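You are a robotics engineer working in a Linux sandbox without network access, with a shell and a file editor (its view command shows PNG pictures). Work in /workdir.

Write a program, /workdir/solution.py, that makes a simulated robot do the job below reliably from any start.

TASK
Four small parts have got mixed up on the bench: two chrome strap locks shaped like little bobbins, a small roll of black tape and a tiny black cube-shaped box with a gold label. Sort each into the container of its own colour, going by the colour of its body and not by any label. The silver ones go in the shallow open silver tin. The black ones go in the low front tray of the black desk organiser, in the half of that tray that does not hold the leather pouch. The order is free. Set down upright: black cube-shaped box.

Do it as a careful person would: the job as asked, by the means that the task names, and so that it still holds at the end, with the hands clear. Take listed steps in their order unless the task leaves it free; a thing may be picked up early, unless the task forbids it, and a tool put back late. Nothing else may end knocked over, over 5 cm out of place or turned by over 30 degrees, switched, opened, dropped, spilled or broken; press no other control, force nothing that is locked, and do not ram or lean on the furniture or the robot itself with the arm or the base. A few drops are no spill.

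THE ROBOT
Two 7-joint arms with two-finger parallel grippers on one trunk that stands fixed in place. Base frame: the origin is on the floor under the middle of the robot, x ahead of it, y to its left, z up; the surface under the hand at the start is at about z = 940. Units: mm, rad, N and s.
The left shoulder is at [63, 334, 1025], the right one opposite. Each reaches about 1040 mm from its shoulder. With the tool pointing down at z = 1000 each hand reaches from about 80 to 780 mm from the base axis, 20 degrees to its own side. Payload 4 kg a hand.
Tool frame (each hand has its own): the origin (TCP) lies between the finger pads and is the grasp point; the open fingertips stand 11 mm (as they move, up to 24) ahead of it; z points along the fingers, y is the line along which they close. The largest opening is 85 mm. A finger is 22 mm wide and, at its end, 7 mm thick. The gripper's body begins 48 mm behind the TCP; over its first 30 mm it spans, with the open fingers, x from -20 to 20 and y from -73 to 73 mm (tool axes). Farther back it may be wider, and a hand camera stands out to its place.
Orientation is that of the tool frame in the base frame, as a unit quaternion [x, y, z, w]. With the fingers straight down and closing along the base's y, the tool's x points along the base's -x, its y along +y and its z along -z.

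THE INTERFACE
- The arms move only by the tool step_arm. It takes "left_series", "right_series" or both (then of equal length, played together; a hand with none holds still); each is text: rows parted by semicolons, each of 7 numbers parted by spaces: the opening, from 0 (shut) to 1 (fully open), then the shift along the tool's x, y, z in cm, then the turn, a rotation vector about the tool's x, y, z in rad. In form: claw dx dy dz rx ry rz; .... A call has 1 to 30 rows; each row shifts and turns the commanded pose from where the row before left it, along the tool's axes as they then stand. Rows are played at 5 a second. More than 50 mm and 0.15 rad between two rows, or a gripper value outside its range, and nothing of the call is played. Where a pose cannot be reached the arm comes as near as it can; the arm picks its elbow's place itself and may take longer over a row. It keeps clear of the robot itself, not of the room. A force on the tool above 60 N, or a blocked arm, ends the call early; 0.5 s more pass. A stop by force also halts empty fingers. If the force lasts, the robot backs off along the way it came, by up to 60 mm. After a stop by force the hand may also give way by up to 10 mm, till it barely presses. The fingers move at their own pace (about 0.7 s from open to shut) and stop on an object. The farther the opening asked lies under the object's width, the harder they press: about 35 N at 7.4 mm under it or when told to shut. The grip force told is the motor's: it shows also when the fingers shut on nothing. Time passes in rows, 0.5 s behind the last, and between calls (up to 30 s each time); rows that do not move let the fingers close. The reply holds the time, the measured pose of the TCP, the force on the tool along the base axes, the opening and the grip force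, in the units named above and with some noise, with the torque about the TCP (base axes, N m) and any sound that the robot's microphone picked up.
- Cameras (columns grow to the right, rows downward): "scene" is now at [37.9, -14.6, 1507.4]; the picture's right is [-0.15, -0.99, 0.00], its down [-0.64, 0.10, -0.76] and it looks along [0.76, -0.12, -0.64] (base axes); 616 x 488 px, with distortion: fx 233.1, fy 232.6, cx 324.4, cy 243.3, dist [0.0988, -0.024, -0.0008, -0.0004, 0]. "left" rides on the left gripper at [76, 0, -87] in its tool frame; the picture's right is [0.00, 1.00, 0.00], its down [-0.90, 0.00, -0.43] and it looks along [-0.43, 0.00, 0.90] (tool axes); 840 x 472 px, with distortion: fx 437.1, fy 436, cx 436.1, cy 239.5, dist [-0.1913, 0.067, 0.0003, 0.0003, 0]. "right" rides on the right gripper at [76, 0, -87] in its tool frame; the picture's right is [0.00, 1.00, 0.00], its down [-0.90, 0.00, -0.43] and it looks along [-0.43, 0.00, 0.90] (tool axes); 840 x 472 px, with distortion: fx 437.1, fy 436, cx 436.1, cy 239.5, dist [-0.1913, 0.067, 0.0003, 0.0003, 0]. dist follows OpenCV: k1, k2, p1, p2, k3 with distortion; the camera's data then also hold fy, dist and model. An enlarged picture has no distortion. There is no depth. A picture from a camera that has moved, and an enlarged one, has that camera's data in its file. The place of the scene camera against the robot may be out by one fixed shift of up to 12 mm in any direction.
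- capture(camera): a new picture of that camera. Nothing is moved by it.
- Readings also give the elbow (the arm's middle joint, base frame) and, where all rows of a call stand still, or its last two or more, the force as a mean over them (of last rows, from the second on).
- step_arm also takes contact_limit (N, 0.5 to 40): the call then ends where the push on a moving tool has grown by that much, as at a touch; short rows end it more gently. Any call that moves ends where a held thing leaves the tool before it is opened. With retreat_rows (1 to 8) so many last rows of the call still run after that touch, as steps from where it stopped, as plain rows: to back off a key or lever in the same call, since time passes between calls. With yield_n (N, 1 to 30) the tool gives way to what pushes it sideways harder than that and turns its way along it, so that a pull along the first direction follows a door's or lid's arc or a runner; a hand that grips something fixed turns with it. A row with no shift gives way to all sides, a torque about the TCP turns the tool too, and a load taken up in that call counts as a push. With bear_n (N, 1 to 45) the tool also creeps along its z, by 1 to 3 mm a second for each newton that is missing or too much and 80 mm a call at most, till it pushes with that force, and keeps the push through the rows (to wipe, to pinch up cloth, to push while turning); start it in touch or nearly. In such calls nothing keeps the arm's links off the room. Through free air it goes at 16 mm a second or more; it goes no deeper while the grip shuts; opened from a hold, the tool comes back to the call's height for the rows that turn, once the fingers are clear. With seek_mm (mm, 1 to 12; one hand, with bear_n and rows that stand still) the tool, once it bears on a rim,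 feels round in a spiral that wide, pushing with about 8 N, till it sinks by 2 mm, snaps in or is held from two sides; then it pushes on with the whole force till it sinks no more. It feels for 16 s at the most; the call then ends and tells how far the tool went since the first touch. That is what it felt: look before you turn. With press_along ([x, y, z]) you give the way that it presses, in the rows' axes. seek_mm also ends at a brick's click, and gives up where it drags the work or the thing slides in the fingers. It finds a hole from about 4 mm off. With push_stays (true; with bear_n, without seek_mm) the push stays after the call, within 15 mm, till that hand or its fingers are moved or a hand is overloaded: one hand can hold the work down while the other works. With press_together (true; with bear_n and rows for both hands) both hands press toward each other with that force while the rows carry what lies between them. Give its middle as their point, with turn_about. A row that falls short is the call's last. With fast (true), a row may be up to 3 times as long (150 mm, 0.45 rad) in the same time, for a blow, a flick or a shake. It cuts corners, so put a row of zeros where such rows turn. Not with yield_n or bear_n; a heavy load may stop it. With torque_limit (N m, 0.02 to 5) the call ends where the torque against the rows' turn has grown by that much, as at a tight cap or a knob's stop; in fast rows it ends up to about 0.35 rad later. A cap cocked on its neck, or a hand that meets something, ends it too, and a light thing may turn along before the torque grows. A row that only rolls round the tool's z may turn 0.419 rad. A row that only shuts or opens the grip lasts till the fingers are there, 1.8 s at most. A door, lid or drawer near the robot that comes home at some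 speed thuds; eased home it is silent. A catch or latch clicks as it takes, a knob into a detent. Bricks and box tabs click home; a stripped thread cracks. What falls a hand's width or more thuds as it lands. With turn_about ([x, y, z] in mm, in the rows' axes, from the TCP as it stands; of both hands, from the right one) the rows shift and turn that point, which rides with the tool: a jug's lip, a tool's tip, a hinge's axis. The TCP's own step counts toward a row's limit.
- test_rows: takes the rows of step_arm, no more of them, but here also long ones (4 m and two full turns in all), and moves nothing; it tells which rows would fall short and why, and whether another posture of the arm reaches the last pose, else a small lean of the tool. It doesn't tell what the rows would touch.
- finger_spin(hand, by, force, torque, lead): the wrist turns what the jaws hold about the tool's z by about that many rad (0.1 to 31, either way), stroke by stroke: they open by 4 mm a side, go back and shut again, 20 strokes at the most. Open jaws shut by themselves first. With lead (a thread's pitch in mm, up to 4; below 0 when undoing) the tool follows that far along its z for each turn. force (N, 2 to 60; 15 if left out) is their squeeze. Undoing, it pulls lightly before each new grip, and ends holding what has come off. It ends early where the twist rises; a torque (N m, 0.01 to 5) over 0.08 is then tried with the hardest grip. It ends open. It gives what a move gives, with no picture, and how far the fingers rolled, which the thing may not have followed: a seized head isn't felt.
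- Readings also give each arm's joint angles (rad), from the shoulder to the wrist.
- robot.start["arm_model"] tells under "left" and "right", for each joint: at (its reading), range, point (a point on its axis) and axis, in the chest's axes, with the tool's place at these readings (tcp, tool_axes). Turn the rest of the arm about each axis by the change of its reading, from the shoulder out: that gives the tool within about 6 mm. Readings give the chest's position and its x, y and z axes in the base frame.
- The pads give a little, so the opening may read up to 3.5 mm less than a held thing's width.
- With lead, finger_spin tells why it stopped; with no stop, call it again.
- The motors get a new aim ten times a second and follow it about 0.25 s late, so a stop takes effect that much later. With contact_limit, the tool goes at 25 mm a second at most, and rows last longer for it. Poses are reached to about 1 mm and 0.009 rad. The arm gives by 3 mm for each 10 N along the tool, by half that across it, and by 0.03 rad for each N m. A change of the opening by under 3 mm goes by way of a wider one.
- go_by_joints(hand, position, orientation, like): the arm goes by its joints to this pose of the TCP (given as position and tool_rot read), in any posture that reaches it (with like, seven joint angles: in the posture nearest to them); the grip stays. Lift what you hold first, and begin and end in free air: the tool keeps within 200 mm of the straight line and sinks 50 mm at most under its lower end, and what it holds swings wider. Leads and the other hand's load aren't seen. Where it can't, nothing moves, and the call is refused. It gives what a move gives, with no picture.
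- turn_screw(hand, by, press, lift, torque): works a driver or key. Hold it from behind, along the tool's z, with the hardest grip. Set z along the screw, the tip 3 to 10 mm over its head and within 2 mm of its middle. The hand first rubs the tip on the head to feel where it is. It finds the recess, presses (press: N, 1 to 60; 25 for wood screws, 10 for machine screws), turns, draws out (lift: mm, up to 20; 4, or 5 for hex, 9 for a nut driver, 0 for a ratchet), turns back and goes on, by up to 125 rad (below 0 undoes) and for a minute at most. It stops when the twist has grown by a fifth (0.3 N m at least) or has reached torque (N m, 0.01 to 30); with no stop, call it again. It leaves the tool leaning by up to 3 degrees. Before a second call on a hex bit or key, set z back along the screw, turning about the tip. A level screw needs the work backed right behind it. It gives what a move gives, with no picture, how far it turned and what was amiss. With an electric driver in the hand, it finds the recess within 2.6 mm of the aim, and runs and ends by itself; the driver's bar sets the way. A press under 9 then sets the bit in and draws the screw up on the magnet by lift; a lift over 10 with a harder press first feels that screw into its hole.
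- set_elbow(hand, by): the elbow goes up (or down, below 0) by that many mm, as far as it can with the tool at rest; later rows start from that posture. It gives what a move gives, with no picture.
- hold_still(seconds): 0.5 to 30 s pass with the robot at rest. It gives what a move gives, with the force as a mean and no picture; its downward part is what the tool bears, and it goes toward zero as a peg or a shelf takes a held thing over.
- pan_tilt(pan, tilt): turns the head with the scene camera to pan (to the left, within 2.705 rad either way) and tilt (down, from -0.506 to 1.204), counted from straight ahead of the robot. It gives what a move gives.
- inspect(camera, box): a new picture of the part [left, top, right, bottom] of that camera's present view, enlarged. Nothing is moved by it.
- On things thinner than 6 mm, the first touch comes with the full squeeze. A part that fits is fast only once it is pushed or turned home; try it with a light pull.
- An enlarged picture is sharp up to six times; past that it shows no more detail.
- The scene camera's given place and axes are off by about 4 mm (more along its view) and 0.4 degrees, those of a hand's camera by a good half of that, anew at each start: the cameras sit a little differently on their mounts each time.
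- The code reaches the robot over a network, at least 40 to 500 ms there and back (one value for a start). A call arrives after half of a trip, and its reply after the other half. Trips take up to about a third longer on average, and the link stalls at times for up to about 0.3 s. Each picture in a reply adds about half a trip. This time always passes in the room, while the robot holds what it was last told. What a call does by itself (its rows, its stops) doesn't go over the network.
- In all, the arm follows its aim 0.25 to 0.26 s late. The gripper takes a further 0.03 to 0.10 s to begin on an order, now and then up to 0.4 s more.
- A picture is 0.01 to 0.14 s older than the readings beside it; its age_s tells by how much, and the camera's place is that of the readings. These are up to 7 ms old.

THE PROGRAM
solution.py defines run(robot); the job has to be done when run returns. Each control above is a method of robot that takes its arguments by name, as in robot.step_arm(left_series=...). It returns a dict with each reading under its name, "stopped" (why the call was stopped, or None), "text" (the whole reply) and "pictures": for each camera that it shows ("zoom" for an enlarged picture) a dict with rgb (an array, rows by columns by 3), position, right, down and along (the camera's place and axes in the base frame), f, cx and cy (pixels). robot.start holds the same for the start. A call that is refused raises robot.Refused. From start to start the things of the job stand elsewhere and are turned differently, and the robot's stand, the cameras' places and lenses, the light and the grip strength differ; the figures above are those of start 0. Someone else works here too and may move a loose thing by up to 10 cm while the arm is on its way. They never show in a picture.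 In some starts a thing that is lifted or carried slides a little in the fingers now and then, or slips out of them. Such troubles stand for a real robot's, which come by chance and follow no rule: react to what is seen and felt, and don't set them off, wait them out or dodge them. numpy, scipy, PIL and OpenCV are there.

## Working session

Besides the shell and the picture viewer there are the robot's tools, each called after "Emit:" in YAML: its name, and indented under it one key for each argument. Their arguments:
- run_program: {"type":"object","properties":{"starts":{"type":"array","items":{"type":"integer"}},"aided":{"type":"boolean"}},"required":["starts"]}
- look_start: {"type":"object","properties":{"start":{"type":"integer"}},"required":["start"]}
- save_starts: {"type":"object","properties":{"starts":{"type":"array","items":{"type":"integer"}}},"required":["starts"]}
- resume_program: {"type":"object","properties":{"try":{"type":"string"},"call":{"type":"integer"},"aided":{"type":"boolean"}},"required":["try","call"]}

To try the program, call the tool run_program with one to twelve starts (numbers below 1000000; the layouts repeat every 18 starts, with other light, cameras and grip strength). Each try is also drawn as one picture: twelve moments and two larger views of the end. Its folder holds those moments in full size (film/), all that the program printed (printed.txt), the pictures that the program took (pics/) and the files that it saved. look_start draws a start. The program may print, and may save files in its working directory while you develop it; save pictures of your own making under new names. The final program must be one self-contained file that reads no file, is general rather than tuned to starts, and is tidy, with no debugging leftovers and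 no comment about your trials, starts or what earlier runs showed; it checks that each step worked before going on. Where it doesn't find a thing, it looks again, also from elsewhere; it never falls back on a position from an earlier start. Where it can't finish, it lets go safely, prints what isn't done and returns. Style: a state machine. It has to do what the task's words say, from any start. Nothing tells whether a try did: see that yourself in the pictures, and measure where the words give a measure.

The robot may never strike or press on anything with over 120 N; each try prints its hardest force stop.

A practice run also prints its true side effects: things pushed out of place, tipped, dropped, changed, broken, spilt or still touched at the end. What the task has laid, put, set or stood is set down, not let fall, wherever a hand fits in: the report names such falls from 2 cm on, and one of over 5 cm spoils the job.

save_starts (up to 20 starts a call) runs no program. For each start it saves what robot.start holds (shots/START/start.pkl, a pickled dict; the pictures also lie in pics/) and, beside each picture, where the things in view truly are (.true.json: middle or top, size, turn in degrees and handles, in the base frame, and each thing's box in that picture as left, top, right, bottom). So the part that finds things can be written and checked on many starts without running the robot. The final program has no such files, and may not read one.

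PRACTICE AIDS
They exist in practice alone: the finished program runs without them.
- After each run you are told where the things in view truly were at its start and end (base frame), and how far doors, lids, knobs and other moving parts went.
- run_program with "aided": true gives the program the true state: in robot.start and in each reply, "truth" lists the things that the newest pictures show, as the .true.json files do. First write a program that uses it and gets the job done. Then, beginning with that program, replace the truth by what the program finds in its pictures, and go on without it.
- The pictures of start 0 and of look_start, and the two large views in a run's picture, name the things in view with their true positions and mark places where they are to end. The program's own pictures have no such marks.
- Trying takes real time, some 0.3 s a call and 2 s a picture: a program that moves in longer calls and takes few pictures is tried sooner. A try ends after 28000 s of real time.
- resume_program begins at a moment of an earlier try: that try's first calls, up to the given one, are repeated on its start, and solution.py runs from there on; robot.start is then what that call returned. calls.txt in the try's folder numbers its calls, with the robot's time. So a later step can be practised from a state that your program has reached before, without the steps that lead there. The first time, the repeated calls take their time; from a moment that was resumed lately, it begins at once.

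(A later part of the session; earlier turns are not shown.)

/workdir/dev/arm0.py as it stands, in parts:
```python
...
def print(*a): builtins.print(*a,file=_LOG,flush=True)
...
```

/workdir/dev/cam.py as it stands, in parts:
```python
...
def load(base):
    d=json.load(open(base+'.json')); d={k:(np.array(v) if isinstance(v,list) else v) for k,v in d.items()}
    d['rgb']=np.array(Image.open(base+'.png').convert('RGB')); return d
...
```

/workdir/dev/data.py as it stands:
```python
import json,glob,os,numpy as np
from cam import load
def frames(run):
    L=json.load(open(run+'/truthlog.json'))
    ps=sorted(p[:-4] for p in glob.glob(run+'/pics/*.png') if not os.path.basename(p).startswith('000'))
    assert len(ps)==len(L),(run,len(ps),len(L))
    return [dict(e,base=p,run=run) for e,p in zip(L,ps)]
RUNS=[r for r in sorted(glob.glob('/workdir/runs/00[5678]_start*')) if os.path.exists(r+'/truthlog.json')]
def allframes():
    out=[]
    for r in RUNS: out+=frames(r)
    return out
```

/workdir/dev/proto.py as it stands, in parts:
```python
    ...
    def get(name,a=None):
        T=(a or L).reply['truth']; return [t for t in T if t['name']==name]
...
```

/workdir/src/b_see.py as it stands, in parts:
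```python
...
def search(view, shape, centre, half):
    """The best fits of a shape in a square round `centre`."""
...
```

```bash
cd /workdir; cat dev/arm0.py dev/proto.py
```

```text
import json
from collections import namedtuple
import numpy as np
from scipy.spatial.transform import Rotation

import builtins
_LOG=open('log.txt','w')
def print(*a): builtins.print(*a,file=_LOG,flush=True)
BENCH = 940.0
UP = np.array([0., 0., 1.])
rad = np.radians

def wrap(a, period=2*np.pi):
    return (a + period/2) % period - period/2

class Pose(namedtuple('Pose', 'at yaw lean')):
    @property
    def axes(self):
        c, s, cl, sl = np.cos(self.yaw), np.sin(self.yaw), np.cos(self.lean), np.sin(self.lean)
        return np.array([[-c*cl, -s, c*sl], [-s*cl, c, s*sl], [-sl, 0, -cl]])
    def raised(self, mm): return self._replace(at=self.at + UP*mm)
    def backed(self, mm): return self._replace(at=self.at - self.axes[:, 2]*mm)

def P(x, y, z, yaw=0, lean=0): return Pose(np.array([x, y, z], float), rad(yaw), rad(lean))

def tip_ahead(opening):
    return np.sqrt(57.15**2 - (opening/2 - 5.4)**2) - 32.4

class Arm:
    def __init__(s, robot, side):
        s.robot, s.side = robot, side
        s.sign = 1 if side == 'left' else -1
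        m = robot.start['arm_model'][side]; pts = np.array(m['point'])
        s.shoulder = pts[1] + robot.start['chest position']
        s.upper, s.fore, s.hand = (np.linalg.norm(a-b) for a, b in ((pts[3], pts[1]), (pts[5], pts[3]), (np.array(m['tcp']), pts[5])))
        s.opening = 85.; s.pose = Pose(None, 0., 0.)
        s.read(robot.start); s.aim = (s.pose.at, s.axes)
    def read(s, r):
        s.reply = r
        s.axes = Rotation.from_quat(r[s.side+'_tool_rot']).as_matrix()
        yaw = np.arctan2(-s.axes[0, 1], s.axes[1, 1])
        s.pose = Pose(np.array(r[s.side+'_position'], float), s.pose.yaw + wrap(yaw - s.pose.yaw), np.arctan2(-s.axes[2, 0], -s.axes[2, 2]))
        s.width = r[s.side+'_gripper_width']; s.squeeze = r[s.side+'_gripper_force']
        s.force = np.array(r[s.side+'_contact_force'])
        return r['stopped']
    def posture(s, pose):
        ax = pose.axes; d = pose.at - s.hand*ax[:, 2] - s.shoulder; r = np.linalg.norm(d); u = d/r
        a = np.arccos(np.clip((s.upper**2 + r*r - s.fore**2)/(2*s.upper*r), -1, 1))
        up = UP - u*u[2]; up /= np.linalg.norm(up)
        f = d - s.upper*(np.cos(a)*u + np.sin(a)*up); f /= np.linalg.norm(f)
        hinge = np.cross(f, ax[:, 2])
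        tw = np.arctan2(np.cross(ax[:, 1], hinge) @ ax[:, 2], ax[:, 1] @ hinge)
        rough = pose.yaw - np.arctan2(d[1], d[0])
        return r, np.hypot(d[0], d[1]), np.arccos(f @ ax[:, 2]), s.sign*(rough + wrap(tw - rough))
    def joints(s, pose):
        d = pose.at - s.hand*pose.axes[:, 2] - s.shoulder
        r, out, bend, tw = s.posture(pose)
        a = np.arccos(np.clip((s.upper**2 + r*r - s.fore**2)/(2*s.upper*r), -1, 1))
        e = np.arccos(np.clip((r*r - s.upper**2 - s.fore**2)/(2*s.upper*s.fore), -1, 1))
        return np.array([-s.sign*np.arctan2(d[1], d[0]), np.arctan2(out, d[2]) - a, 0, e, 0, bend, np.clip(np.pi - tw, -3.04, 3.04)])
    def jump(s, pose):
        q0=s.reply[s.side+'_joint angles']
        try:
            r = s.robot.go_by_joints(hand=s.side, position=pose.at.tolist(), orientation=Rotation.from_matrix(pose.axes).as_quat().tolist(), like=s.joints(pose).tolist())
        except s.robot.Refused as e:
            print('JUMP REFUSED', e); return s.move(pose)
        s.pose = pose; s.read(r); s.aim = (s.pose.at, s.axes)
        print(f"   JUMP {s.side} t={r['time']} from {np.round(q0,2)} like {np.round(s.joints(pose),2)} got {np.round(r[s.side+'_joint angles'],2)} err {np.round(s.pose.at-pose.at,1)} w {s.width} {r['stopped']}")
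    def reaches(s, pose, twist=10):
        r, out, bend, tw = s.posture(pose)
        return 275 < r < 727 and out > 110 and bend < 2.0 and rad(twist) < tw < rad(330)
    def rows(s, poses, step, turn=0.14):
        at, axes, prev, out = *s.aim, s.pose._replace(at=s.aim[0]), []
        for goal in poses:
            n = int(max(1, np.ceil(np.linalg.norm(goal.at-prev.at)/step), np.ceil(np.hypot(goal.yaw-prev.yaw, goal.lean-prev.lean)/turn)))
            for k in np.arange(1, n+1)/n:
                p = Pose(*(a + (b-a)*k for a, b in zip(prev, goal)))
                out.append((p, [s.opening/85, *(axes.T @ (p.at-at)/10), *Rotation.from_matrix(axes.T @ p.axes).as_rotvec()]))
                at, axes = p.at, p.axes
            prev = goal
        return out
    def series(s, rows): return {s.side+'_series': '; '.join(' '.join(f'{v:.5f}' for v in r) for _, r in rows)}
    def move(s, *poses, step=45, turn=.13, **kw):
        rows = s.rows(poses, step, turn)
        for i in range(0, len(rows), 30):
            part = rows[i:i+30]
            r = s.robot.step_arm(**s.series(part), **kw)
            if not r['stopped']: s.pose = part[-1][0]
            if s.read(r):
                s.aim = (s.pose.at, s.axes); break
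            g = part[-1][0]; k = 1. if np.linalg.norm(s.pose.at-g.at) > 8 else .2
            s.aim = (g.at + k*(s.pose.at-g.at), g.axes @ Rotation.from_rotvec(k*Rotation.from_matrix(g.axes.T @ s.axes).as_rotvec()).as_matrix())
        print(f"   {s.side} t={r['time']} goal {np.round(poses[-1].at,1)} y{np.degrees(poses[-1].yaw):.0f} l{np.degrees(poses[-1].lean):.0f} err {np.round(s.pose.at-poses[-1].at,1)} ang {np.degrees(np.linalg.norm(Rotation.from_matrix(s.axes.T@poses[-1].axes).as_rotvec())):.1f} w {s.width} g {s.squeeze} F {s.force} q {np.round(r[s.side+'_joint angles'],2)} elb {r[s.side+'_elbow'][2]} {r['stopped'] or ''}")
        return r['stopped']
    def test(s, *poses):
        r = s.robot.test_rows(**s.series(s.rows(poses, 400, 0.8)))
        return r['text']
    def grip(s, opening):
        s.opening = float(np.clip(opening, 0, 85))
        r = s.robot.step_arm(**{s.side+'_series': f'{s.opening/85:.4f} 0 0 0 0 0 0'})
        s.read(r); print(f"   {s.side} t={r['time']} grip {opening} w {s.width} g {s.squeeze} F {s.force} {r['stopped'] or ''}")
LOG=[]
def run(robot):
    try: run2(robot)
    finally: json.dump(LOG,open('truthlog.json','w'))
def run2(robot):
    L,R=Arm(robot,'left'),Arm(robot,'right')
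    def snap(a,tag):
        r=robot.capture(camera=a.side if a else 'scene'); LOG.append(dict(tag=tag,truth=r['truth'],pose=a and [list(a.pose.at),a.pose.yaw,a.pose.lean,a.width])); return r['truth']
    def get(name,a=None):
        T=(a or L).reply['truth']; return [t for t in T if t['name']==name]
    def inhand(a,name,idx):
        T=get(name,a)
        if T: print('INHAND',name,np.round(a.axes.T@(np.array(T[idx]['centre'])-a.pose.at),0),T[idx].get('tilt'),a.width,a.reply['time'])
    def fresh(a):
        a.read(robot.hold_still(seconds=.5)); snap(a,'slip here'); a.move(a.pose.backed(70)); a.grip(85); snap(a,'slip above')
    L.jump(P(480,330,1220,15,15)); snap(L,'org_far')
    for k,p in enumerate([P(270,-230,1170,0,-8),P(420,-200,1200,0,0),P(560,-150,1180,0,5),P(640,-170,1150,0,17)]):
        (R.move if k else R.jump)(p); snap(R,f'survey{k}')
    def grasp_pose(c,tipz,width,yaw,lean,fwd=0):
        p=Pose(np.array([c[0],c[1],tipz+11*np.sin(abs(lean))]),yaw,lean)
        return p._replace(at=p.at+fwd*np.array([np.cos(yaw),np.sin(yaw),0])).backed(tip_ahead(width))
    def pick(a,name,idx,tipz,width,yaw,lean,fwd=0,opening=None):
        for k in range(3):
            t=get(name,a)[idx]; g=grasp_pose(t['centre'],tipz,width,yaw,lean,fwd)
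            a.opening=opening
            hover=g.backed(75)
            a.move(a.pose._replace(at=np.r_[a.pose.at[:2],max(a.pose.at[2],1080)]),hover.backed(30),hover); snap(a,'hover '+name)
            t2=get(name,a)[idx]
            if np.linalg.norm(np.subtract(t2['centre'],t['centre']))>3: print('MOVED',t,t2); continue
            a.move(g.backed(30),step=20); snap(a,'near '+name)
            t2=get(name,a)[idx]
            if np.linalg.norm(np.subtract(t2['centre'],t['centre']))>3: print('MOVED LATE',t,t2); a.move(hover); continue
            a.move(g,step=5,contact_limit=6)
            t2=get(name,a)[idx]
            if np.linalg.norm(np.subtract(t2['centre'],t['centre']))>3: print('MOVED VERY LATE',t,t2); a.move(hover); continue
            a.grip(max(0,width-10)); print('   held',get(name,a)[idx]); inhand(a,name,idx)
            st=a.move(g.backed(15),g.backed(15).raised(30),step=15); snap(a,'held '+name); print('   lifted',get(name,a)[idx]); inhand(a,name,idx)
            if st: print('SLIP'); snap(None,'slip'); fresh(a); print(get(name,a)[idx]); return None
            return g
    for idx in (0,1):
        name='chrome strap lock'
        t=get(name,R)[idx]; tin=get('pick tin',R)[0]
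        best=None
        for lean in rad([0,8,16,24]):
            ty=rad(tin['yaw']); spot=np.array(tin['centre'][:2])+(17 if idx else -17)*np.array([np.cos(ty),np.sin(ty)])
            pl=[y for y in rad(np.arange(45,-300,-15)) if all(R.reaches(q) for g in [grasp_pose(spot,953,12,y,lean)] for q in (g,g.raised(50)))]
            pk=[y for y in rad(np.arange(45,-300,-15)) if all(R.reaches(q) for g in [grasp_pose(t['centre'],949,12,y,lean)] for q in (g,g.backed(75),g.raised(50)))]
            if pl and pk: best=(lean,pk[0],pl[0]); break
        lean,y1,y2=best; print('PLAN lock',np.degrees(best))
        g=pick(R,name,idx,949,12,y1,lean,opening=40)
        if g is None: continue
        for k in range(2):
            tin=get('pick tin',R)[0]; ty=rad(tin['yaw']); spot=np.array(tin['centre'][:2])+(17 if idx else -17)*np.array([np.cos(ty),np.sin(ty)])
            d=grasp_pose(spot,953,12,y2,lean)
            st=R.move(R.pose._replace(at=np.r_[R.pose.at[:2],d.at[2]+50]),d.raised(50),step=30); snap(R,'tin')
            if st or np.linalg.norm(np.subtract(get('pick tin',R)[0]['centre'],tin['centre']))<3: break
            print('TIN MOVED')
        if st: print('SLIP'); snap(None,'slip'); fresh(R); print(get(name,R)[idx]); continue
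        print('   carried',get(name,R)[idx]); inhand(R,name,idx)
        R.move(d.raised(22),step=15); snap(R,'tin near'); R.move(d.raised(-6),step=2,contact_limit=3); print('   down',get(name,R)[idx])
        R.grip(24); R.move(R.pose.raised(30),d.backed(85),step=20); R.grip(85); snap(R,'tin after'); print('   placed',get(name,R)[idx],get('pick tin',R))
    R.move(R.pose._replace(at=np.r_[R.pose.at[:2]-[40,0],1100]),P(420,-300,1150,-15,0)); R.jump(P(250,-680,1170,-85,0))
    tray=np.array(get('organiser front tray',R)[0]['top']) if get('organiser front tray',R) else None
    if tray is None: tray=np.array([t for t in robot.start['truth'] if t['name']=='black shim box'][0]['centre'])+[296,480,-15]
    L.move(P(tray[0]-70,tray[1]+20,1100,0,15)); snap(L,'org_near')
    for name,spot,tip,width,leans,fwd,op in (('roll of black tape',tray[:2]+[0,26],4,50,[14,16,18,20],3,76),('black shim box',tray[:2]+[-2,-25],20,32,[18,22,26,30],0,58)):
        t=get(name,L)[0]; best=None
        for lean in rad(leans):
            d=grasp_pose(spot,948+tip,width,0,lean,fwd)
            if not all(L.reaches(q,-8) for q in (d,d.raised(50))): continue
            ys=rad([0,-15,-30,-45,15,30,45,-60]) if width==50 else rad([wrap(t['yaw'],90)])
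            pk=[y for y in ys if all(L.reaches(q) for g in [grasp_pose(t['centre'],940+tip,width,y,lean,fwd)] for q in (g,g.backed(75)))]
            if pk: best=(lean,pk[0]); break
        if best is None: print('NO PLAN',name); continue
        lean,y1=best; print('PLAN',name,np.degrees(best))
        g=grasp_pose(t['centre'],940+tip,width,y1,lean,fwd)
        L.move(P(tray[0]-200,tray[1]-150,1130,0,15)); print(L.test(g.backed(105),g))
        g=pick(L,name,0,940+tip,width,y1,lean,fwd,op)
        if g is None: continue
        z=d.at[2]+50
        st=L.move(Pose(np.array([tray[0]-330,tray[1]-370,z]),0,lean) if g.at[0]<tray[0]-330 else L.pose,Pose(np.array([tray[0]-130,tray[1]-250,z]),0,lean),Pose(np.array([tray[0]-60,tray[1]-100,z]),0,lean),Pose(np.array([tray[0]-60,spot[1],z]),0,lean),step=30)
        snap(L,'before tray')
        st=st or L.move(d.raised(50),step=15)
        if st: print('SLIP'); snap(None,'slip'); fresh(L); print(get(name,L)); L.move(L.pose.raised(50)); continue
        snap(L,'over tray'); print('   carried',get(name,L)); inhand(L,name,0)
        L.move(d.raised(12),step=5,contact_limit=5); L.move(d.raised(-6),step=2,contact_limit=3); print('   down',get(name,L))
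        L.grip(width+8); L.move(L.pose.raised(25),d.raised(50),d.raised(50).backed(40),step=15); L.grip(85); snap(L,'tray after'); print('   placed',get(name,L))
    L.move(P(tray[0]-60,tray[1],1090,0,15)); snap(L,'tray final'); L.move(P(tray[0]-200,tray[1],1150,15,15))
```

View /workdir/start0/pics/000_scene.png

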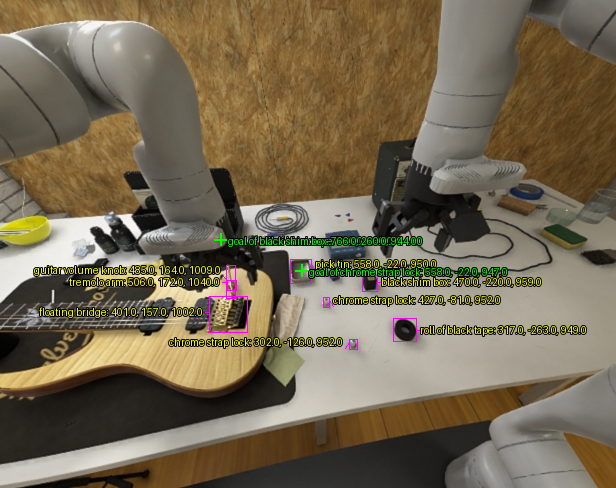

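```bash
cd /workdir; ls runs/007_start12 runs/007_start12/pics | head -90; cat dev/crops.py dev/cam.py; python3 - <<'E'
import json,glob
for s in range(18):
    f=glob.glob(f'shots/{s}/pics/*scene*.true.json')
    T=json.load(open(f[0]))
    if isinstance(T,dict): T=T.get('things',T)
    if s==0:
        for t in T: print(t)
    o=f'{s:2d} '
    for t in T:
        if t['name'] in('chrome strap lock','roll of black tape','black shim box','pick tin','organiser front tray'):
            c=t.get('centre') or t.get('top'); o+=f"{t['name'].split()[-1]}({c[0]:.0f},{c[1]:.0f},{t.get('yaw',0):.0f}) "
    print(o)
E
```

```text
runs/007_start12:
calls.txt
film
film.png
log.txt
pics
printed.txt
solution.py
truthlog.json

runs/007_start12/pics:
000_left.json
000_left.png
000_right.json
000_right.png
000_scene.json
000_scene.png
002_left.json
002_left.png
005_right.json
005_right.png
007_right.json
007_right.png
009_right.json
009_right.png
011_right.json
011_right.png
014_right.json
014_right.png
016_right.json
016_right.png
021_right.json
021_right.png
023_right.json
023_right.png
025_right.json
025_right.png
031_right.json
031_right.png
034_right.json
034_right.png
036_right.json
036_right.png
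039_right.json
039_right.png
042_right.json
042_right.png
046_right.json
046_right.png
049_right.json
049_right.png
050_scene.json
050_scene.png
052_right.json
052_right.png
055_right.json
055_right.png
from data import *
from cam import *
import sys
def crop(p,c,half=22,n=110):
    c=np.array(c,float); uv=proj(p,c)[0]; d=np.linalg.norm(c-p['position']); s=half*p['f']/((c-p['position'])@p['along'])
    if not(0<uv[0]<p['rgb'].shape[1] and 0<uv[1]<p['rgb'].shape[0]): return None
    k=n/(2*s); M=np.array([[k,0,n/2-k*uv[0]],[0,k,n/2-k*uv[1]]])
    return cv2.warpAffine(p['rgb'],M,(n,n),flags=cv2.INTER_CUBIC)
def sheet(ims,w,fn='/tmp/a.png'):
    ims=[i for i in ims if i is not None]
    while len(ims)%w: ims.append(np.zeros_like(ims[0]))
    Image.fromarray(np.vstack([np.hstack(ims[i:i+w]) for i in range(0,len(ims),w)])).save(fn)
if __name__=='__main__':
    ims=[]
    for r in RUNS[::2]:
        row=[]
        for f in frames(r):
            if f['tag'].startswith(('survey','hover chrome','near chrome')):
                p=load(f['base'])
                for t in f['truth']:
                    if t['name']=='chrome strap lock' and t['centre'][2]<954:
                        c=crop(p,t['centre'])
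                        if c is not None: row.append(c)
        row=(row+[np.zeros_like(row[0])]*14)[:14]; ims+=row
    sheet(ims,14)
import numpy as np, cv2, json
from PIL import Image
def load(base):
    d=json.load(open(base+'.json')); d={k:(np.array(v) if isinstance(v,list) else v) for k,v in d.items()}
    d['rgb']=np.array(Image.open(base+'.png').convert('RGB')); return d
def K(p): return np.array([[p['f'],0,p['cx']],[0,p.get('fy',p['f']),p['cy']],[0,0,1.]])
def D(p): return np.array(p.get('dist',np.zeros(5)),float)
def Rm(p): return np.array([p['right'],p['down'],p['along']],float)
def proj(p,X):
    X=np.atleast_2d(np.array(X,float)); c=(X-p['position'])@Rm(p).T
    return cv2.projectPoints(c,np.zeros(3),np.zeros(3),K(p),D(p))[0].reshape(-1,2)
def ray(p,uv):
    n=cv2.undistortPointsIter(np.array(uv,float).reshape(-1,1,2),K(p),D(p),None,None,(3,50,1e-9)).reshape(-1,2)
    d=np.c_[n,np.ones(len(n))]@Rm(p); return d/np.linalg.norm(d,axis=1,keepdims=True)
def onz(p,uv,z):
    d=ray(p,uv); return p['position']+d*((z-p['position'][2])/d[:,2])[:,None]
def tri(*obs):
    A=np.zeros((3,3));b=np.zeros(3)
    for p,uv in obs:
        d=ray(p,uv)[0];M=np.eye(3)-np.outer(d,d);A+=M;b+=M@p['position']
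    X=np.linalg.solve(A,b)
    return X.round(1),[np.round(proj(p,X)[0]-uv,1) for p,uv in obs]
def bright(rgb,g=0.5,s=1):
    a=(255*(rgb/255.)**g).astype(np.uint8)
    return cv2.resize(a,None,fx=s,fy=s,interpolation=cv2.INTER_CUBIC)
{'name': 'chrome strap lock', 'centre': [302.0, -126.0, 952.0], 'size': [18.0, 18.0, 24.0], 'yaw': -149.0, 'tilt': 0, 'foot_top_z': [940.0, 964.0], 'box': [349, 339, 357, 349]}
{'name': 'pick tin', 'centre': [558.0, -22.0, 950.0], 'size': [85.0, 60.0, 20.0], 'yaw': -1.0, 'tilt': 0, 'foot_top_z': [940.0, 960.0], 'box': [290, 259, 311, 283]}
{'name': 'chrome strap lock', 'centre': [427.0, -81.0, 952.0], 'size': [18.0, 18.0, 24.0], 'yaw': 67.0, 'tilt': 0, 'foot_top_z': [940.0, 964.0], 'box': [323, 297, 329, 307]}
{'name': 'roll of black tape', 'centre': [317.0, -263.0, 949.0], 'size': [50.0, 50.0, 18.0], 'yaw': 43.0, 'tilt': 0, 'foot_top_z': [940.0, 958.0], 'box': [393, 318, 416, 341]}
{'name': 'organiser front tray', 'top': [766.0, 260.0, 944.0], 'size': [56.0, 130.0], 'yaw': 0.0}
{'name': 'black shim box', 'centre': [470.0, -220.0, 959.0], 'size': [32.0, 32.0, 38.0], 'yaw': 0.0, 'tilt': 0, 'foot_top_z': [940.0, 978.0], 'box': [362, 275, 377, 291]}
{'name': 'seventh string fine tuner', 'centre': [368.0, 138.0, 1011.0], 'handles': [[368.0, 138.0, 1012.0]], 'moves': 'turns', 'axis': [0.01, 0.13, -0.99], 'pivot': [368.0, 140.0, 996.0], 'now': -0.0, 'shut_open': [-900.0, 900.0]}
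{'name': 'sixth string fine tuner', 'centre': [378.0, 137.0, 1010.0], 'handles': [[378.0, 137.0, 1011.0]], 'moves': 'turns', 'axis': [0.01, 0.13, -0.99], 'pivot': [378.0, 139.0, 996.0], 'now': -0.0, 'shut_open': [-900.0, 900.0]}
{'name': 'fifth string fine tuner', 'centre': [389.0, 136.0, 1010.0], 'handles': [[389.0, 136.0, 1011.0]], 'moves': 'turns', 'axis': [0.01, 0.13, -0.99], 'pivot': [389.0, 138.0, 996.0], 'now': -0.0, 'shut_open': [-900.0, 900.0]}
{'name': 'fourth string fine tuner', 'centre': [399.0, 135.0, 1010.0], 'handles': [[399.0, 135.0, 1011.0]], 'moves': 'turns', 'axis': [0.01, 0.13, -0.99], 'pivot': [399.0, 137.0, 995.0], 'now': -0.0, 'shut_open': [-900.0, 900.0]}
{'name': 'third string fine tuner', 'centre': [410.0, 134.0, 1010.0], 'handles': [[410.0, 134.0, 1011.0]], 'moves': 'turns', 'axis': [0.01, 0.13, -0.99], 'pivot': [410.0, 136.0, 995.0], 'now': -0.0, 'shut_open': [-900.0, 900.0]}
{'name': 'second string fine tuner', 'centre': [420.0, 132.0, 1010.0], 'handles': [[420.0, 132.0, 1011.0]], 'moves': 'turns', 'axis': [0.01, 0.13, -0.99], 'pivot': [420.0, 134.0, 995.0], 'now': -0.0, 'shut_open': [-900.0, 900.0]}
{'name': 'first string fine tuner', 'centre': [431.0, 131.0, 1011.0], 'handles': [[431.0, 131.0, 1011.0]], 'moves': 'turns', 'axis': [0.01, 0.13, -0.99], 'pivot': [431.0, 133.0, 995.0], 'now': -0.0, 'shut_open': [-900.0, 900.0]}
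{'name': 'floating bridge', 'centre': [401.0, 157.0, 1002.0], 'moves': 'turns', 'axis': [-0.99, 0.11, 0.0], 'pivot': [404.0, 189.0, 1004.0], 'now': 0.0, 'shut_open': [0.0, 11.0], 'box': [209, 296, 247, 332]}
{'name': 'tremolo arm', 'centre': [506.0, 172.0, 1040.0], 'handles': [[560.0, 197.0, 1057.0]], 'moves': 'turns', 'axis': [-0.01, -0.13, 0.99], 'pivot': [443.0, 156.0, 998.0], 'now': 0.1, 'shut_open': [0.0, -100.0], 'box': [226, 265, 235, 298]}
{'name': 'guitar volume knob', 'centre': [485.0, 164.0, 1009.0], 'handles': [[485.0, 164.0, 1010.0]], 'moves': 'turns', 'axis': [0.01, 0.13, -0.99], 'pivot': [485.0, 165.0, 1000.0], 'now': 0.0, 'shut_open': [0.0, 300.0], 'box': [227, 280, 236, 290]}
 0 lock(302,-126,-149) tin(558,-22,-1) lock(427,-81,67) tape(317,-263,43) tray(766,260,0) box(470,-220,0) 
 1 lock(261,-125,-92) tin(521,-92,169) lock(190,-331,22) tape(332,-137,100) tray(716,210,0) box(420,-270,0) 
 2 lock(344,-217,41) tin(711,-129,-175) lock(336,-294,-134) tape(274,-268,111) tray(766,210,0) box(470,-270,0) 
 3 lock(540,-88,22) tin(643,-93,-10) lock(299,-390,159) tape(377,-339,-17) tray(766,210,0) box(470,-270,0) 
 4 lock(327,-174,-146) tin(644,-96,-28) lock(353,-263,-78) tape(255,-118,37) tray(716,210,0) box(420,-270,0) 
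 5 lock(495,-188,-95) tin(655,-64,-1) lock(337,-290,140) tape(232,-307,30) tray(716,260,0) box(420,-220,0) 
 6 lock(381,-58,82) tin(723,-59,34) lock(463,-182,125) tape(338,-144,162) box(520,-220,0) 
 7 lock(413,-178,159) tin(590,-85,104) lock(314,-318,-79) tape(229,-239,58) tray(766,210,0) box(470,-270,0) 
 8 lock(388,-70,-158) tin(570,-40,90) lock(383,-267,-19) tape(186,-184,-85) tray(716,260,0) box(420,-220,0) 
 9 lock(287,-179,143) tin(355,-91,28) lock(301,-363,-50) tape(215,-171,2) tray(716,260,0) box(420,-220,0) 
10 lock(556,-17,-10) tin(706,11,54) lock(234,-140,171) tape(316,-222,147) tray(766,310,0) box(470,-170,0) 
11 lock(577,-47,122) tin(658,-55,63) lock(271,-205,16) tape(260,-92,-12) tray(766,260,0) box(470,-220,0) 
12 lock(302,-96,20) tin(699,-64,11) lock(366,-86,25) tape(300,-181,-89) box(520,-220,0) 
13 lock(508,34,116) tin(692,-1,-42) lock(430,-177,-104) tape(318,-187,-64) tray(766,310,0) box(470,-170,0) 
14 lock(403,-239,-163) tin(663,-77,0) lock(195,-139,-59) tape(373,-96,-141) tray(766,260,0) box(470,-220,0) 
15 lock(439,-156,11) tin(818,-269,103) lock(471,-299,-176) tape(355,-359,20) tray(816,210,0) box(520,-270,0) 
16 lock(346,-187,35) tin(828,-145,-82) lock(388,-321,41) tape(298,-110,-92) tray(816,260,0) box(520,-220,0) 
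17 lock(547,-207,13) tin(652,-50,-26) lock(333,-340,-168) tape(343,-202,-48) tray(766,260,0) box(470,-220,0) 
```

```bash
cd /workdir; grep -H -E "PLAN|short|REFUSED|SLIP" runs/00[567]*/log.txt | sed 's/runs\///; s/\/log.txt//' | cut -c1-170 | awk -F: '{a[$1]=a[$1] " | " $2 $3} END{for(k in a) print k a[k]}' | sed 's/PLAN //g; s/roll of black //; s/black shim //; s/  */ /g' | sort | cut -c1-260; cat runs/007_start12/printed.txt | head; grep -n -B3 -A6 SLIP runs/007_start12/log.txt | cut -c1-260
```

```text
007_start10 | lock [16. 15. 15.] | lock [16. 30. 15.] | tape [14. 0.] | box [18. 0.]
007_start11 | lock [ 0. 15. 0.] | lock [ 8. 15. 15.] | tape [14. 0.] | box [18. 0.]
007_start12 | lock [ 8. 30. 0.] | lock [16. 30. 0.] | SLIP
007_start13 | lock [16. 30. 15.] | lock [16. 15. 15.] | tape [14. 0.] | box [18. 0.]
007_start14 | lock [0. 0. 0.] | lock [ 8. 45. 0.] | tape [14. 0.] | box [18. 0.]
007_start15 | lock [ 24. 15. -15.] | lock [ 24. -15. -15.] | tape [ 18. -45.] | box [30. 0.]
007_start16 | lock [24. 15. 0.] | lock [ 24. -15. 0.] | tape [18. 0.] | box [18. 0.]
007_start17 | lock [ 0. 0. 15.] | lock [ 8. -15. 15.] | tape [14. 0.] | box [18. 0.]
007_start21 | lock [ 0. 15. 0.] | lock [ 0. -30. 0.] | tape [ 14. -45.] | box [26. 0.]
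007_start22 | lock [ 0. 15. 0.] | lock [0. 0. 0.] | tape [14. 0.] | box [18. 0.]
Traceback (most recent call last):
  File "solution.py", line 104, in run
    try: run2(robot)
         ~~~~^^^^^^^
  File "solution.py", line 159, in run2
    if st: print('SLIP'); snap(None,'slip'); fresh(R); print(get(name,R)[idx]); continue
38-   lifted {'name': 'chrome strap lock', 'centre': [275.0, -119.0, 996.0], 'size': [18.0, 18.0, 24.0], 'yaw': 27.0, 'tilt': 0, 'foot_top_z': [984.0, 1008.0]}
39-INHAND chrome strap lock [ 0. -0. 24.] 0 12.2 46.1
40-   right t=49.1 goal [ 708.9  -60.8 1029.8] y0 l16 err [-167.5  -23.2   -0.6] ang 11.0 w 1.9 g 0.1 F [ 0.2 -0.5 -2.1] q [ 0.43  0.39 -0.13  1.46  0.17  1.04  2.72] elb 1411.6 stopped in row 12 (right hand): the held thing left the tool; the commanded pose i
41:SLIP
42-   right t=51.7 goal [ 521.6  -86.9 1096.9] y11 l16 err [-3.4 -1.1 -0.7] ang 0.6 w 1.9 g 0.2 F [ 0.6 -0.5 -0.2] q [ 0.43  0.31 -0.15  1.37  0.15  1.21  2.74] elb 1426.3 
43-   right t=53.3 grip 85 w 85.2 g 0.0 F [-0.5 -0.9  0. ] 
```

```bash
cd /workdir; cat dev/chk.py dev/chk2.py | cut -c1-220; grep -A12 "PLAN roll" runs/006_start8/log.txt | cut -c1-230
```

```text
from ev import *
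np.set_printoptions(suppress=True,precision=2,linewidth=200)
F=[f for f in allframes() if f['pose'] and not (f['run'][-10:] in ('006_start3','006_start4','006_start7') and 'left' in f['base'] and 'org' not in f['tag'])]
def tray(f): return np.array([t for g in frames(f['run']) for t in g['truth'] if 'tray' in t['name']][0]['top'])+[-34.4,83,-4]
tr,fa=[],[]
for f in F:
    if f['tag'] in('tin after','survey2','survey3'):
        T=[t for t in f['truth'] if t['name']=='pick tin']
        if not T: continue
        t=T[0]; v=view(f); c=np.array(t['centre'])
        L=[np.array(x['centre']) for x in f['truth'] if 'strap lock' in x['name']]
        R=turned(rad(t['yaw']))
        for g in [refine(v,best_near(v,TIN_LOCK,c+R@[a,b,-6],[0.],grid(8,2),3.)) for a in (-24,-8,8,24) for b in (-10,10)]:
            q=(g.at-c)@R
            if abs(q[0])>34 or abs(q[1])>22: continue
            e=min([np.linalg.norm((g.at-l)[:2]) for l in L]+[99])
            if e<5: tr.append((f['base'],tuple((g.at/20).round()),g.score))
            elif e>16: fa.append((round(g.score,2),f['tag']))
best={}
for b,k,s in tr: best[b,k]=max(best.get((b,k),0),s)
print('tin locks',len(best),np.sort(list(best.values()))[:10],np.median(list(best.values())),sorted(set(fa))[::-1][:8])
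for sh,name in ((TAPE_FACE,'roll of black tape'),(LABEL,'black shim box')):
    tr,fa=[],[]
    for f in F:
        if f['tag'] in ('tray after','tray final','org_near'):
            v=view(f); G=search(v,sh,(tray(f)+[33,-80,0])[:2],80,z=948.)
            L=[np.array(x['centre']) for x in f['truth'] if x['name']==name]
            for g in G:
                e=min([np.linalg.norm((g.at-l)[:2]) for l in L]+[99])
                if e<10: tr.append((round(g.score,2),f['tag'][5:],round(e)))
                else: fa.append((round(g.score,2),f['tag'],f['run'][-7:],round(e)))
    print(sh.name,len(tr),sorted(tr)[:8],np.median([t[0] for t in tr]),'\n   false',sorted(fa)[::-1][:6])
P=[]
for f in F:
    if f['tag']=='org_near':
        v=view(f); o=[]
        for k in (1,-1):
            uv=v.project(tray(f)+block(np.arange(15,56,2),k*np.arange(60,140,2),(65,)))[None]
            o+=[np.percentile(v.sample(v.tone,uv),97),v.sample(v.busy,uv).mean()*10,v.sample(v.open,uv).mean()]
        P.append(o)
print(np.min(P,0),np.max(P,0))
o=[]
for f in F:
    if f['tag'].startswith(('survey','hover black','near black','dropped black','hover dropped black')):
        v=view(f)
        for t in f['truth']:
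            if t['name']=='black shim box' and t['tilt']<5:
                g=refine(v,Find(0,BOX,np.r_[t['centre'][:2],940],rad(t['yaw'])))
                if g.score<.6: continue
                uv=v.project(g.at+block((-6,-3,0,3,6),(-6,-3,0,3,6),(44,)))[None]; u2=v.project(g.at+block((-16,),(-6,-3,0,3,6),(10,20,30)))[None]
                o.append([np.median(v.sample(v.tone,uv)),np.median(v.sample(v.warmth,uv)),np.median(v.sample(v.tone,u2)),np.median(v.sample(v.warmth,u2))])
print('label',len(o),np.percentile(o,[0,5,50,95,100],axis=0).T)
from ev import *
np.set_printoptions(suppress=True,precision=2,linewidth=200)
F=[f for f in allframes() if f['tag'] in('tin after','survey3')]
def v1(view,pieces,shifts,px,d):
    uv,out=map(np.vstack,zip(*(view.outline(p,16) for p in pieces))); uv=uv+shifts[:,None]
    return all_round(aligned(view,uv,out,d*px/3,.03),view.sample(view.open,uv),.9)
def v2(view,pieces,shifts,px,d):
    return np.sqrt(np.maximum(v1(view,pieces,shifts,px,d),0)*np.maximum(face_score(view,[pieces[1][:24]],shifts,px,d),0))
V=[TIN_LOCK,LOCK._replace(score=v1),LOCK._replace(score=v2),Shape('d',[drum(5.5,23)],face_score,7,1,2),Shape('d',[drum(5.7,22.5),drum(8.7,5.5)],face_score,7,1,2)]
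tr=[{} for _ in V]; fa=[[] for _ in V]
for f in F:
    T=[t for t in f['truth'] if t['name']=='pick tin']
    if not T: continue
    t=T[0]; v=view(f); c=np.array(t['centre'])
    L=[np.array(x['centre']) for x in f['truth'] if 'strap lock' in x['name']]
    R=turned(rad(t['yaw']))
    for i,sh in enumerate(V):
      for g in [refine(v,best_near(v,sh,c+R@[a,b,-6],[0.],grid(8,2),3.)) for a in (-24,-8,8,24) for b in (-10,10)]:
        q=(g.at-c)@R
        if abs(q[0])>33 or abs(q[1])>20: continue
        e,j=min([(np.linalg.norm((g.at-l)[:2]),j) for j,l in enumerate(L)]+[(99,0)])
        if e<6: tr[i][f['base'],j]=max(g.score,tr[i].get((f['base'],j),0))
        elif e>18: fa[i].append((round(g.score,2),f['tag'][:3]))
for a,b in zip(tr,fa): print(len(a),np.sort(list(a.values()))[:8],np.median(list(a.values())).round(2),sorted(set(b))[::-1][:6])
for f in allframes():
    if 'drop' in f['tag'] or 'slip' in f['tag']:
        for t in f['truth']:
            if f['pose'] and t.get('tilt',0)>50 and t['name'] in('black shim box','chrome strap lock'):
                v=view(f); o=f['base'][14:]+' '+t['name'][:7]
                for sh in ((LOCK,LYING_LOCK) if 'lock' in t['name'] else (BOX,LYING_BOX,TAPE)):
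                    G=search(v,sh,np.array(t['centre'][:2]),40)
                    if G: o+=f" | {sh.name} {G[0].score:.2f} {(G[0].at-t['centre'])[:2]} {np.degrees(G[0].yaw):.0f}"
                print(o,t['yaw'])
o=[]
for f in allframes():
    if f['tag'] in('hover chrome strap lock','hover black shim box') and '007' in f['run']:
        v=view(f); t=min([t for t in f['truth'] if f['tag'].endswith(t['name'])],key=lambda t:np.linalg.norm(np.subtract(t['centre'],f['pose'][0])))
        o.append([t['name'][:5]]+[round(search(v,sh,np.array(t['centre'][:2]),20)[0].score,2) for sh in ((LOCK,LYING_LOCK) if 'lock' in t['name'] else (BOX,LYING_BOX))])
print(*[f'{a} {b} {c};' for a,b,c in sorted(o)])grep: runs/006_start8/log.txt: No such file or directory
```

```bash
cd /workdir; for r in runs/006*; do echo $r $(grep -E "PLAN" $r/printed.txt | sed 's/PLAN //g; s/roll of black //; s/black shim //; s/  */ /g'); done; grep -A7 "PLAN roll" runs/006_start8/printed.txt | cut -c1-200; python3 - <<'E'
import re,glob
for f in sorted(glob.glob('/workdir/runs/006*/printed.txt')+glob.glob('/workdir/runs/007*/log.txt')):
    for l in open(f):
        m=re.search(r'err \[([^\]]*)\] ang ([\d.]+)',l)
        if m and 'as was asked' not in l and 'stopped' not in l:
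            e=[abs(float(x)) for x in m.group(1).split()]
            if max(e)>6 or float(m.group(2))>3: print(f[14:26],l[:200].strip())
E
```

```text
runs/006_start1 lock [ 0. 30. 15.] lock [ 0. -15. 15.] tape [14. 0.] box [18. 0.]
runs/006_start2 lock [16. 15. 0.] lock [8. 0. 0.] tape [14. 0.] box [26. 0.]
runs/006_start3 lock [ 0. 15. 0.] lock [ 0. -30. 0.] tape [ 14. -45.] box [26. 0.]
runs/006_start4 lock [ 0. 15. 0.] lock [0. 0. 0.] tape [14. 0.] box [18. 0.]
runs/006_start5 lock [0. 0. 0.] lock [8. 0. 0.]
runs/006_start6 lock [ 8. 30. 0.] lock [16. 0. 0.] tape [18. 0.] box [18. 0.]
runs/006_start7 lock [0. 0. 0.] lock [ 0. -15. 15.] tape [14. 0.] box [26. 0.]
runs/006_start8 lock [ 0. 15. 15.] lock [ 0. 0. 15.] tape [14. 0.] box [18. 0.]
runs/006_start9 lock [ 0. 15. 30.] lock [ 0. -30. 15.] tape [14. 0.] box [18. 0.]
PLAN roll of black tape [14.  0.]
   left t=69.8 goal [ 516.  110. 1130.] y0 l15 err [ 2.9  0.9 -0.7] ang 0.2 w 85.2 g 0.1 F [-1.2 -0.5  0. ] q [ 0.5   0.3  -0.03  1.27  0.14  1.35  2.6 ] elb 1423.5 
every row is in reach
   left t=73.6 goal [ 165.7 -184.  1040.1] y0 l14 err [ 1.9 -0.7  3.2] ang 0.4 w 76.3 g 0.1 F [-0.3 -0.3  0.3] q [ 1.37  0.53 -0.24  1.2   0.38  1.44  1.5 ] elb 1387.1 
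   left t=76.4 goal [ 176.1 -184.   998.4] y0 l14 err [ 1.4 -0.6  1.8] ang 0.4 w 76.3 g 0.1 F [0.2 0.8 0.1] q [ 1.36  0.55 -0.21  1.31  0.37  1.31  1.49] elb 1384.5 
   left t=78.6 goal [ 183.9 -184.   967.3] y0 l14 err [ 1.  -1.2  1.6] ang 0.4 w 76.3 g 0.1 F [ 0.1  0.4 -0.8] q [ 1.34  0.58 -0.21  1.36  0.38  1.23  1.48] elb 1378.8 
   left t=80.1 grip 40 w 49.7 g 26.5 F [-0.2  0.3  0.2] 
   held {'name': 'roll of black tape', 'centre': [186.0, -185.0, 949.0], 'size': [50.0, 50.0, 18.0], 'yaw': -85.0, 'tilt': 0, 'foot_top_z': [940.0, 958.0]}
006_start3/p right t=27.8 goal [ 626.3  -90.  1062.7] y0 l0 err [ -0.6  -0.9 -37.7] ang 0.4 w 24.3 g 0.0 F [ 0.1  0.5 -0.7] q [ 0.78  1.14  1.83  0.77 -1.44  2.05 -3.06] elb 1194.7
006_start3/p right t=30.6 goal [ 299.  -390.  1048.7] y-30 l0 err [326.4 298.6 -14.6] ang 30.6 w 40.4 g 0.1 F [0.  0.5 0.3] q [ 0.77  1.12  1.82  0.74 -1.43  2.06 -3.06] elb 1201.6
006_start3/p right t=45.1 goal [ 659.7  -96.  1027.7] y0 l0 err [-22.7 -18.5   0.8] ang 1.7 w 11.7 g 22.7 F [ 0.4 -0.2  0.1] q [ 0.73  1.13  1.82  0.75 -1.44  2.05 -3.06] elb 1197.2
006_start3/p right t=46.2 goal [659.7 -96.  992.7] y0 l0 err [-18.2 -14.4  26.3] ang 1.2 w 11.7 g 22.5 F [-0.5 -0.8  0.7] q [ 0.72  1.16  1.85  0.74 -1.48  2.05 -3.06] elb 1188.9
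006_start3/p right t=53.7 goal [ 659.7  -96.  1062.7] y0 l0 err [ -4.9  -6.  -76.3] ang 0.4 w 24.9 g 0.2 F [0.9 0.  1.2] q [ 0.71  1.24  1.93  0.74 -1.61  2.05 -3.06] elb 1153.3
006_start3/p right t=56.3 goal [ 250. -680. 1150.] y-85 l0 err [ 387.2  577.2 -118.3] ang 85.3 w 84.9 g 0.0 F [-0.3  1.1 -0.6] q [ 0.74  1.13  1.83  0.72 -1.45  2.05 -3.06] elb 1199.2
006_start3/p left t=62.8 goal [ 362.7 -324.7 1040.1] y-45 l14 err [175.3 326.4  80.4] ang 38.8 w 76.5 g 0.0 F [0.  1.1 0.5] q [ 0.61  0.49 -0.12  1.    0.21  1.43  2.53] elb 1397.1
006_start3/p left t=64.5 goal [ 370.  -332.   998.4] y-45 l14 err [165.6 329.  120.2] ang 38.2 w 76.5 g 0.1 F [0.2 0.1 0. ] q [ 0.62  0.5  -0.13  1.01  0.21  1.43  2.53] elb 1396.2
006_start3/p left t=67.2 goal [ 375.5 -337.5  967.3] y-45 l14 err [159.8 332.8 151. ] ang 37.7 w 76.5 g 0.1 F [0.  1.  0.8] q [ 0.62  0.5  -0.13  1.    0.21  1.43  2.54] elb 1392.2
006_start3/p left t=69.4 goal [ 372.9 -334.9 1011.9] y-45 l14 err [158.9 320.1 103.3] ang 36.8 w 40.3 g 0.0 F [-0.3  0.7 -0.2] q [ 0.63  0.51 -0.13  1.    0.22  1.42  2.53] elb 1392.5
006_start3/p left t=70.3 goal [ 706.   236.  1025.3] y0 l14 err [-174.3 -251.    89.9] ang 8.2 w 40.3 g 0.0 F [ 0.4  0.3 -0.3] q [ 0.63  0.51 -0.13  1.    0.22  1.42  2.53] elb 1392.5
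006_start3/p left t=89.3 goal [ 426.7 -270.  1053.6] y0 l26 err [110.3 270.8  65.5] ang 8.8 w 58.1 g 0.1 F [ 0.  -0.6 -0.6] q [ 0.65  0.48 -0.1   1.04  0.25  1.4   2.39] elb 1397.1
006_start3/p left t=90.2 goal [ 445.6 -270.  1014.9] y0 l26 err [ 88.4 261.9 102.2] ang 8.8 w 58.1 g 0.1 F [-0.4 -1.1  0.5] q [ 0.67  0.49 -0.1   1.03  0.26  1.4   2.37] elb 1397.0
006_start3/p left t=92.6 goal [ 459.6 -270.   986.2] y0 l26 err [ 74.6 262.1 131.1] ang 8.8 w 58.1 g 0.0 F [-0.6  0.1  0.5] q [ 0.66  0.49 -0.1   1.03  0.26  1.4   2.37] elb 1397.0
006_start3/p left t=94.6 goal [ 453.  -270.  1029.7] y0 l26 err [ 81.1 262.1  87.6] ang 8.8 w 22.1 g 0.1 F [0.5 0.2 0.7] q [ 0.66  0.49 -0.1   1.03  0.26  1.4   2.37] elb 1397.0
006_start3/p left t=95.8 goal [ 706.   185.  1044.2] y0 l26 err [-171.9 -192.9   73.1] ang 8.8 w 22.1 g 0.1 F [ 0.3 -0.2 -0.6] q [ 0.66  0.49 -0.1   1.03  0.26  1.4   2.37] elb 1397.0
006_start4/p right t=29.8 goal [ 629.   -88.  1062.7] y0 l0 err [ -4.3  -3.7 -27.3] ang 0.4 w 23.8 g 0.0 F [ 0.1 -0.3 -0.3] q [ 0.77  1.12  1.82  0.74 -1.41  2.05 -3.07] elb 1202.6
006_start4/p right t=32.9 goal [ 353.  -263.  1048.7] y0 l0 err [269.9 169.2  -3.5] ang 1.2 w 39.8 g 0.1 F [-0.2  0.1  0.3] q [ 0.78  1.1   1.81  0.75 -1.4   2.05 -3.06] elb 1210.4
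006_start4/p right t=46.1 goal [ 659.  -104.  1027.7] y0 l0 err [-16.6  -9.2  -2.2] ang 0.3 w 11.7 g 18.8 F [-1.1  0.6 -0.4] q [ 0.7   1.13  1.79  0.7  -1.43  2.04 -3.06] elb 1199.5
006_start4/p right t=53.1 goal [ 659.  -104.  1062.7] y0 l0 err [ -6.4  -1.6 -50.9] ang 0.9 w 23.7 g 0.0 F [-0.5  0.3  0.6] q [ 0.7   1.18  1.88  0.69 -1.55  2.05 -3.07] elb 1174.9
006_start4/p right t=56.1 goal [ 250. -680. 1150.] y-85 l0 err [374.  573.6 -81.4] ang 86.6 w 85.0 g 0.0 F [0.7 0.5 0. ] q [ 0.74  1.04  1.72  0.68 -1.32  2.05 -3.06] elb 1232.8
006_start4/p left t=62.8 goal [ 234.7 -118.  1040.1] y0 l14 err [213.5 136.1  82.6] ang 1.1 w 76.7 g 0.1 F [ 0.6 -0.3  0.6] q [0.83 0.3  0.06 1.29 0.17 1.37 2.35] elb 1426.6
006_start4/p left t=63.9 goal [ 245.1 -118.   998.4] y0 l14 err [198.9 133.4 121. ] ang 1.1 w 76.7 g 0.1 F [-0.1  0.6  0.2] q [0.84 0.3  0.05 1.3  0.17 1.36 2.34] elb 1427.9
006_start4/p left t=65.7 goal [ 252.9 -118.   967.3] y0 l14 err [190.9 132.4 151.5] ang 1.1 w 76.7 g 0.0 F [ 0.3  0.3 -0.5] q [0.84 0.3  0.05 1.3  0.17 1.36 2.34] elb 1426.5
006_start4/p left t=68.2 goal [ 249.2 -118.  1011.9] y0 l14 err [168.3 116.5  88.8] ang 0.4 w 40.4 g 0.1 F [-0.5 -0.4 -0.3] q [0.89 0.29 0.03 1.37 0.19 1.32 2.26] elb 1431.1
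006_start4/p left t=69.3 goal [ 656.   236.  1025.3] y0 l14 err [-238.3 -237.5   75.4] ang 0.4 w 40.4 g 0.0 F [-0.4  1.2  0.2] q [0.89 0.29 0.03 1.37 0.18 1.32 2.26] elb 1427.6
006_start4/p left t=89.6 goal [ 389.5 -270.  1057.3] y0 l18 err [108.9 273.3  66.1] ang 2.5 w 58.4 g 0.0 F [ 0.2 -0.1 -0.6] q [ 0.71  0.42 -0.06  1.12  0.21  1.41  2.37] elb 1409.8
006_start4/p left t=90.8 goal [ 402.8 -270.  1016.4] y0 l18 err [ 95.6 273.7 107.2] ang 2.5 w 58.4 g 0.2 F [ 0.2 -0.1 -0.6] q [ 0.71  0.42 -0.06  1.12  0.21  1.41  2.37] elb 1409.8
006_start4/p left t=93.4 goal [ 412.7 -270.   986. ] y0 l18 err [ 85.7 273.7 137.5] ang 2.5 w 58.4 g 0.0 F [ 0.   0.6 -0.5] q [ 0.71  0.42 -0.06  1.12  0.21  1.41  2.37] elb 1409.8
006_start4/p left t=95.6 goal [ 408.  -270.  1030.3] y0 l18 err [ 90.5 273.7  93.2] ang 2.5 w 22.6 g 0.0 F [ 1.3 -0.4  0.2] q [ 0.71  0.42 -0.06  1.12  0.21  1.41  2.37] elb 1409.8
006_start4/p left t=96.9 goal [ 656.  185. 1044.] y0 l18 err [-158.7 -181.4   79.5] ang 2.5 w 22.6 g 0.0 F [-0.2 -0.3  0.5] q [ 0.71  0.41 -0.06  1.12  0.21  1.41  2.37] elb 1409.8
006_start7/p right t=77.5 goal [ 250. -680. 1150.] y-85 l0 err [42.1 69.3  2.5] ang 14.2 w 85.2 g 0.1 F [-0.8 -1.2 -0.3] q [-3.06 -0.43 -1.56  1.37 -0.44  1.76 -2.96] elb 1403.9
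006_start7/p left t=87.7 goal [ 208.7 -239.  1040.1] y0 l14 err [34.6 33.4 35.1] ang 0.4 w 76.5 g 0.1 F [0.6 0.4 0.2] q [ 1.32  0.59 -0.12  0.98  0.31  1.53  1.72] elb 1376.7
006_start7/p left t=90.3 goal [ 219.1 -239.   998.4] y0 l14 err [24.3 32.7 76.7] ang 0.4 w 76.5 g 0.1 F [-1.   0.3  0.5] q [ 1.32  0.59 -0.12  0.98  0.31  1.53  1.72] elb 1376.3
006_start7/p left t=91.5 goal [ 226.9 -239.   967.3] y0 l14 err [ 16.5  32.7 106.7] ang 0.4 w 76.5 g 0.0 F [ 0.9  0.4 -1.1] q [ 1.32  0.59 -0.12  0.98  0.31  1.53  1.72] elb 1376.3
006_start7/p left t=94.3 goal [ 223.2 -239.  1011.9] y0 l14 err [20.2 32.6 62.2] ang 0.4 w 40.5 g 0.1 F [-0.2  1.1  0.7] q [ 1.32  0.59 -0.12  0.98  0.31  1.53  1.72] elb 1376.3
006_start7/p left t=122.6 goal [ 426.7 -270.  1053.6] y0 l26 err [15.  56.3 36.2] ang 1.8 w 58.4 g 0.2 F [-0.1  0.6  0.4] q [ 1.09  0.76 -0.11  0.68  0.46  1.53  1.99] elb 1332.1
007_start11/ right t=38.6 goal [ 257.6 -208.6 1049.3] y15 l8 err [391.9 139.7  20.9] ang 17.2 w 39.7 g 0.1 F [-0.5 -0.4  0.7] q [ 0.41  1.06  0.03  0.02 -0.04  2.06  2.72] elb 1227.9
007_start17/ right t=36.9 goal [ 319.6 -336.4 1049.3] y-15 l8 err [317.  293.6  21.8] ang 30.9 w 40.4 g 0.1 F [ 0.3  1.3 -0.6] q [ 0.46  1.05 -0.01  0.04  0.01  2.05  2.94] elb 1232.4
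```

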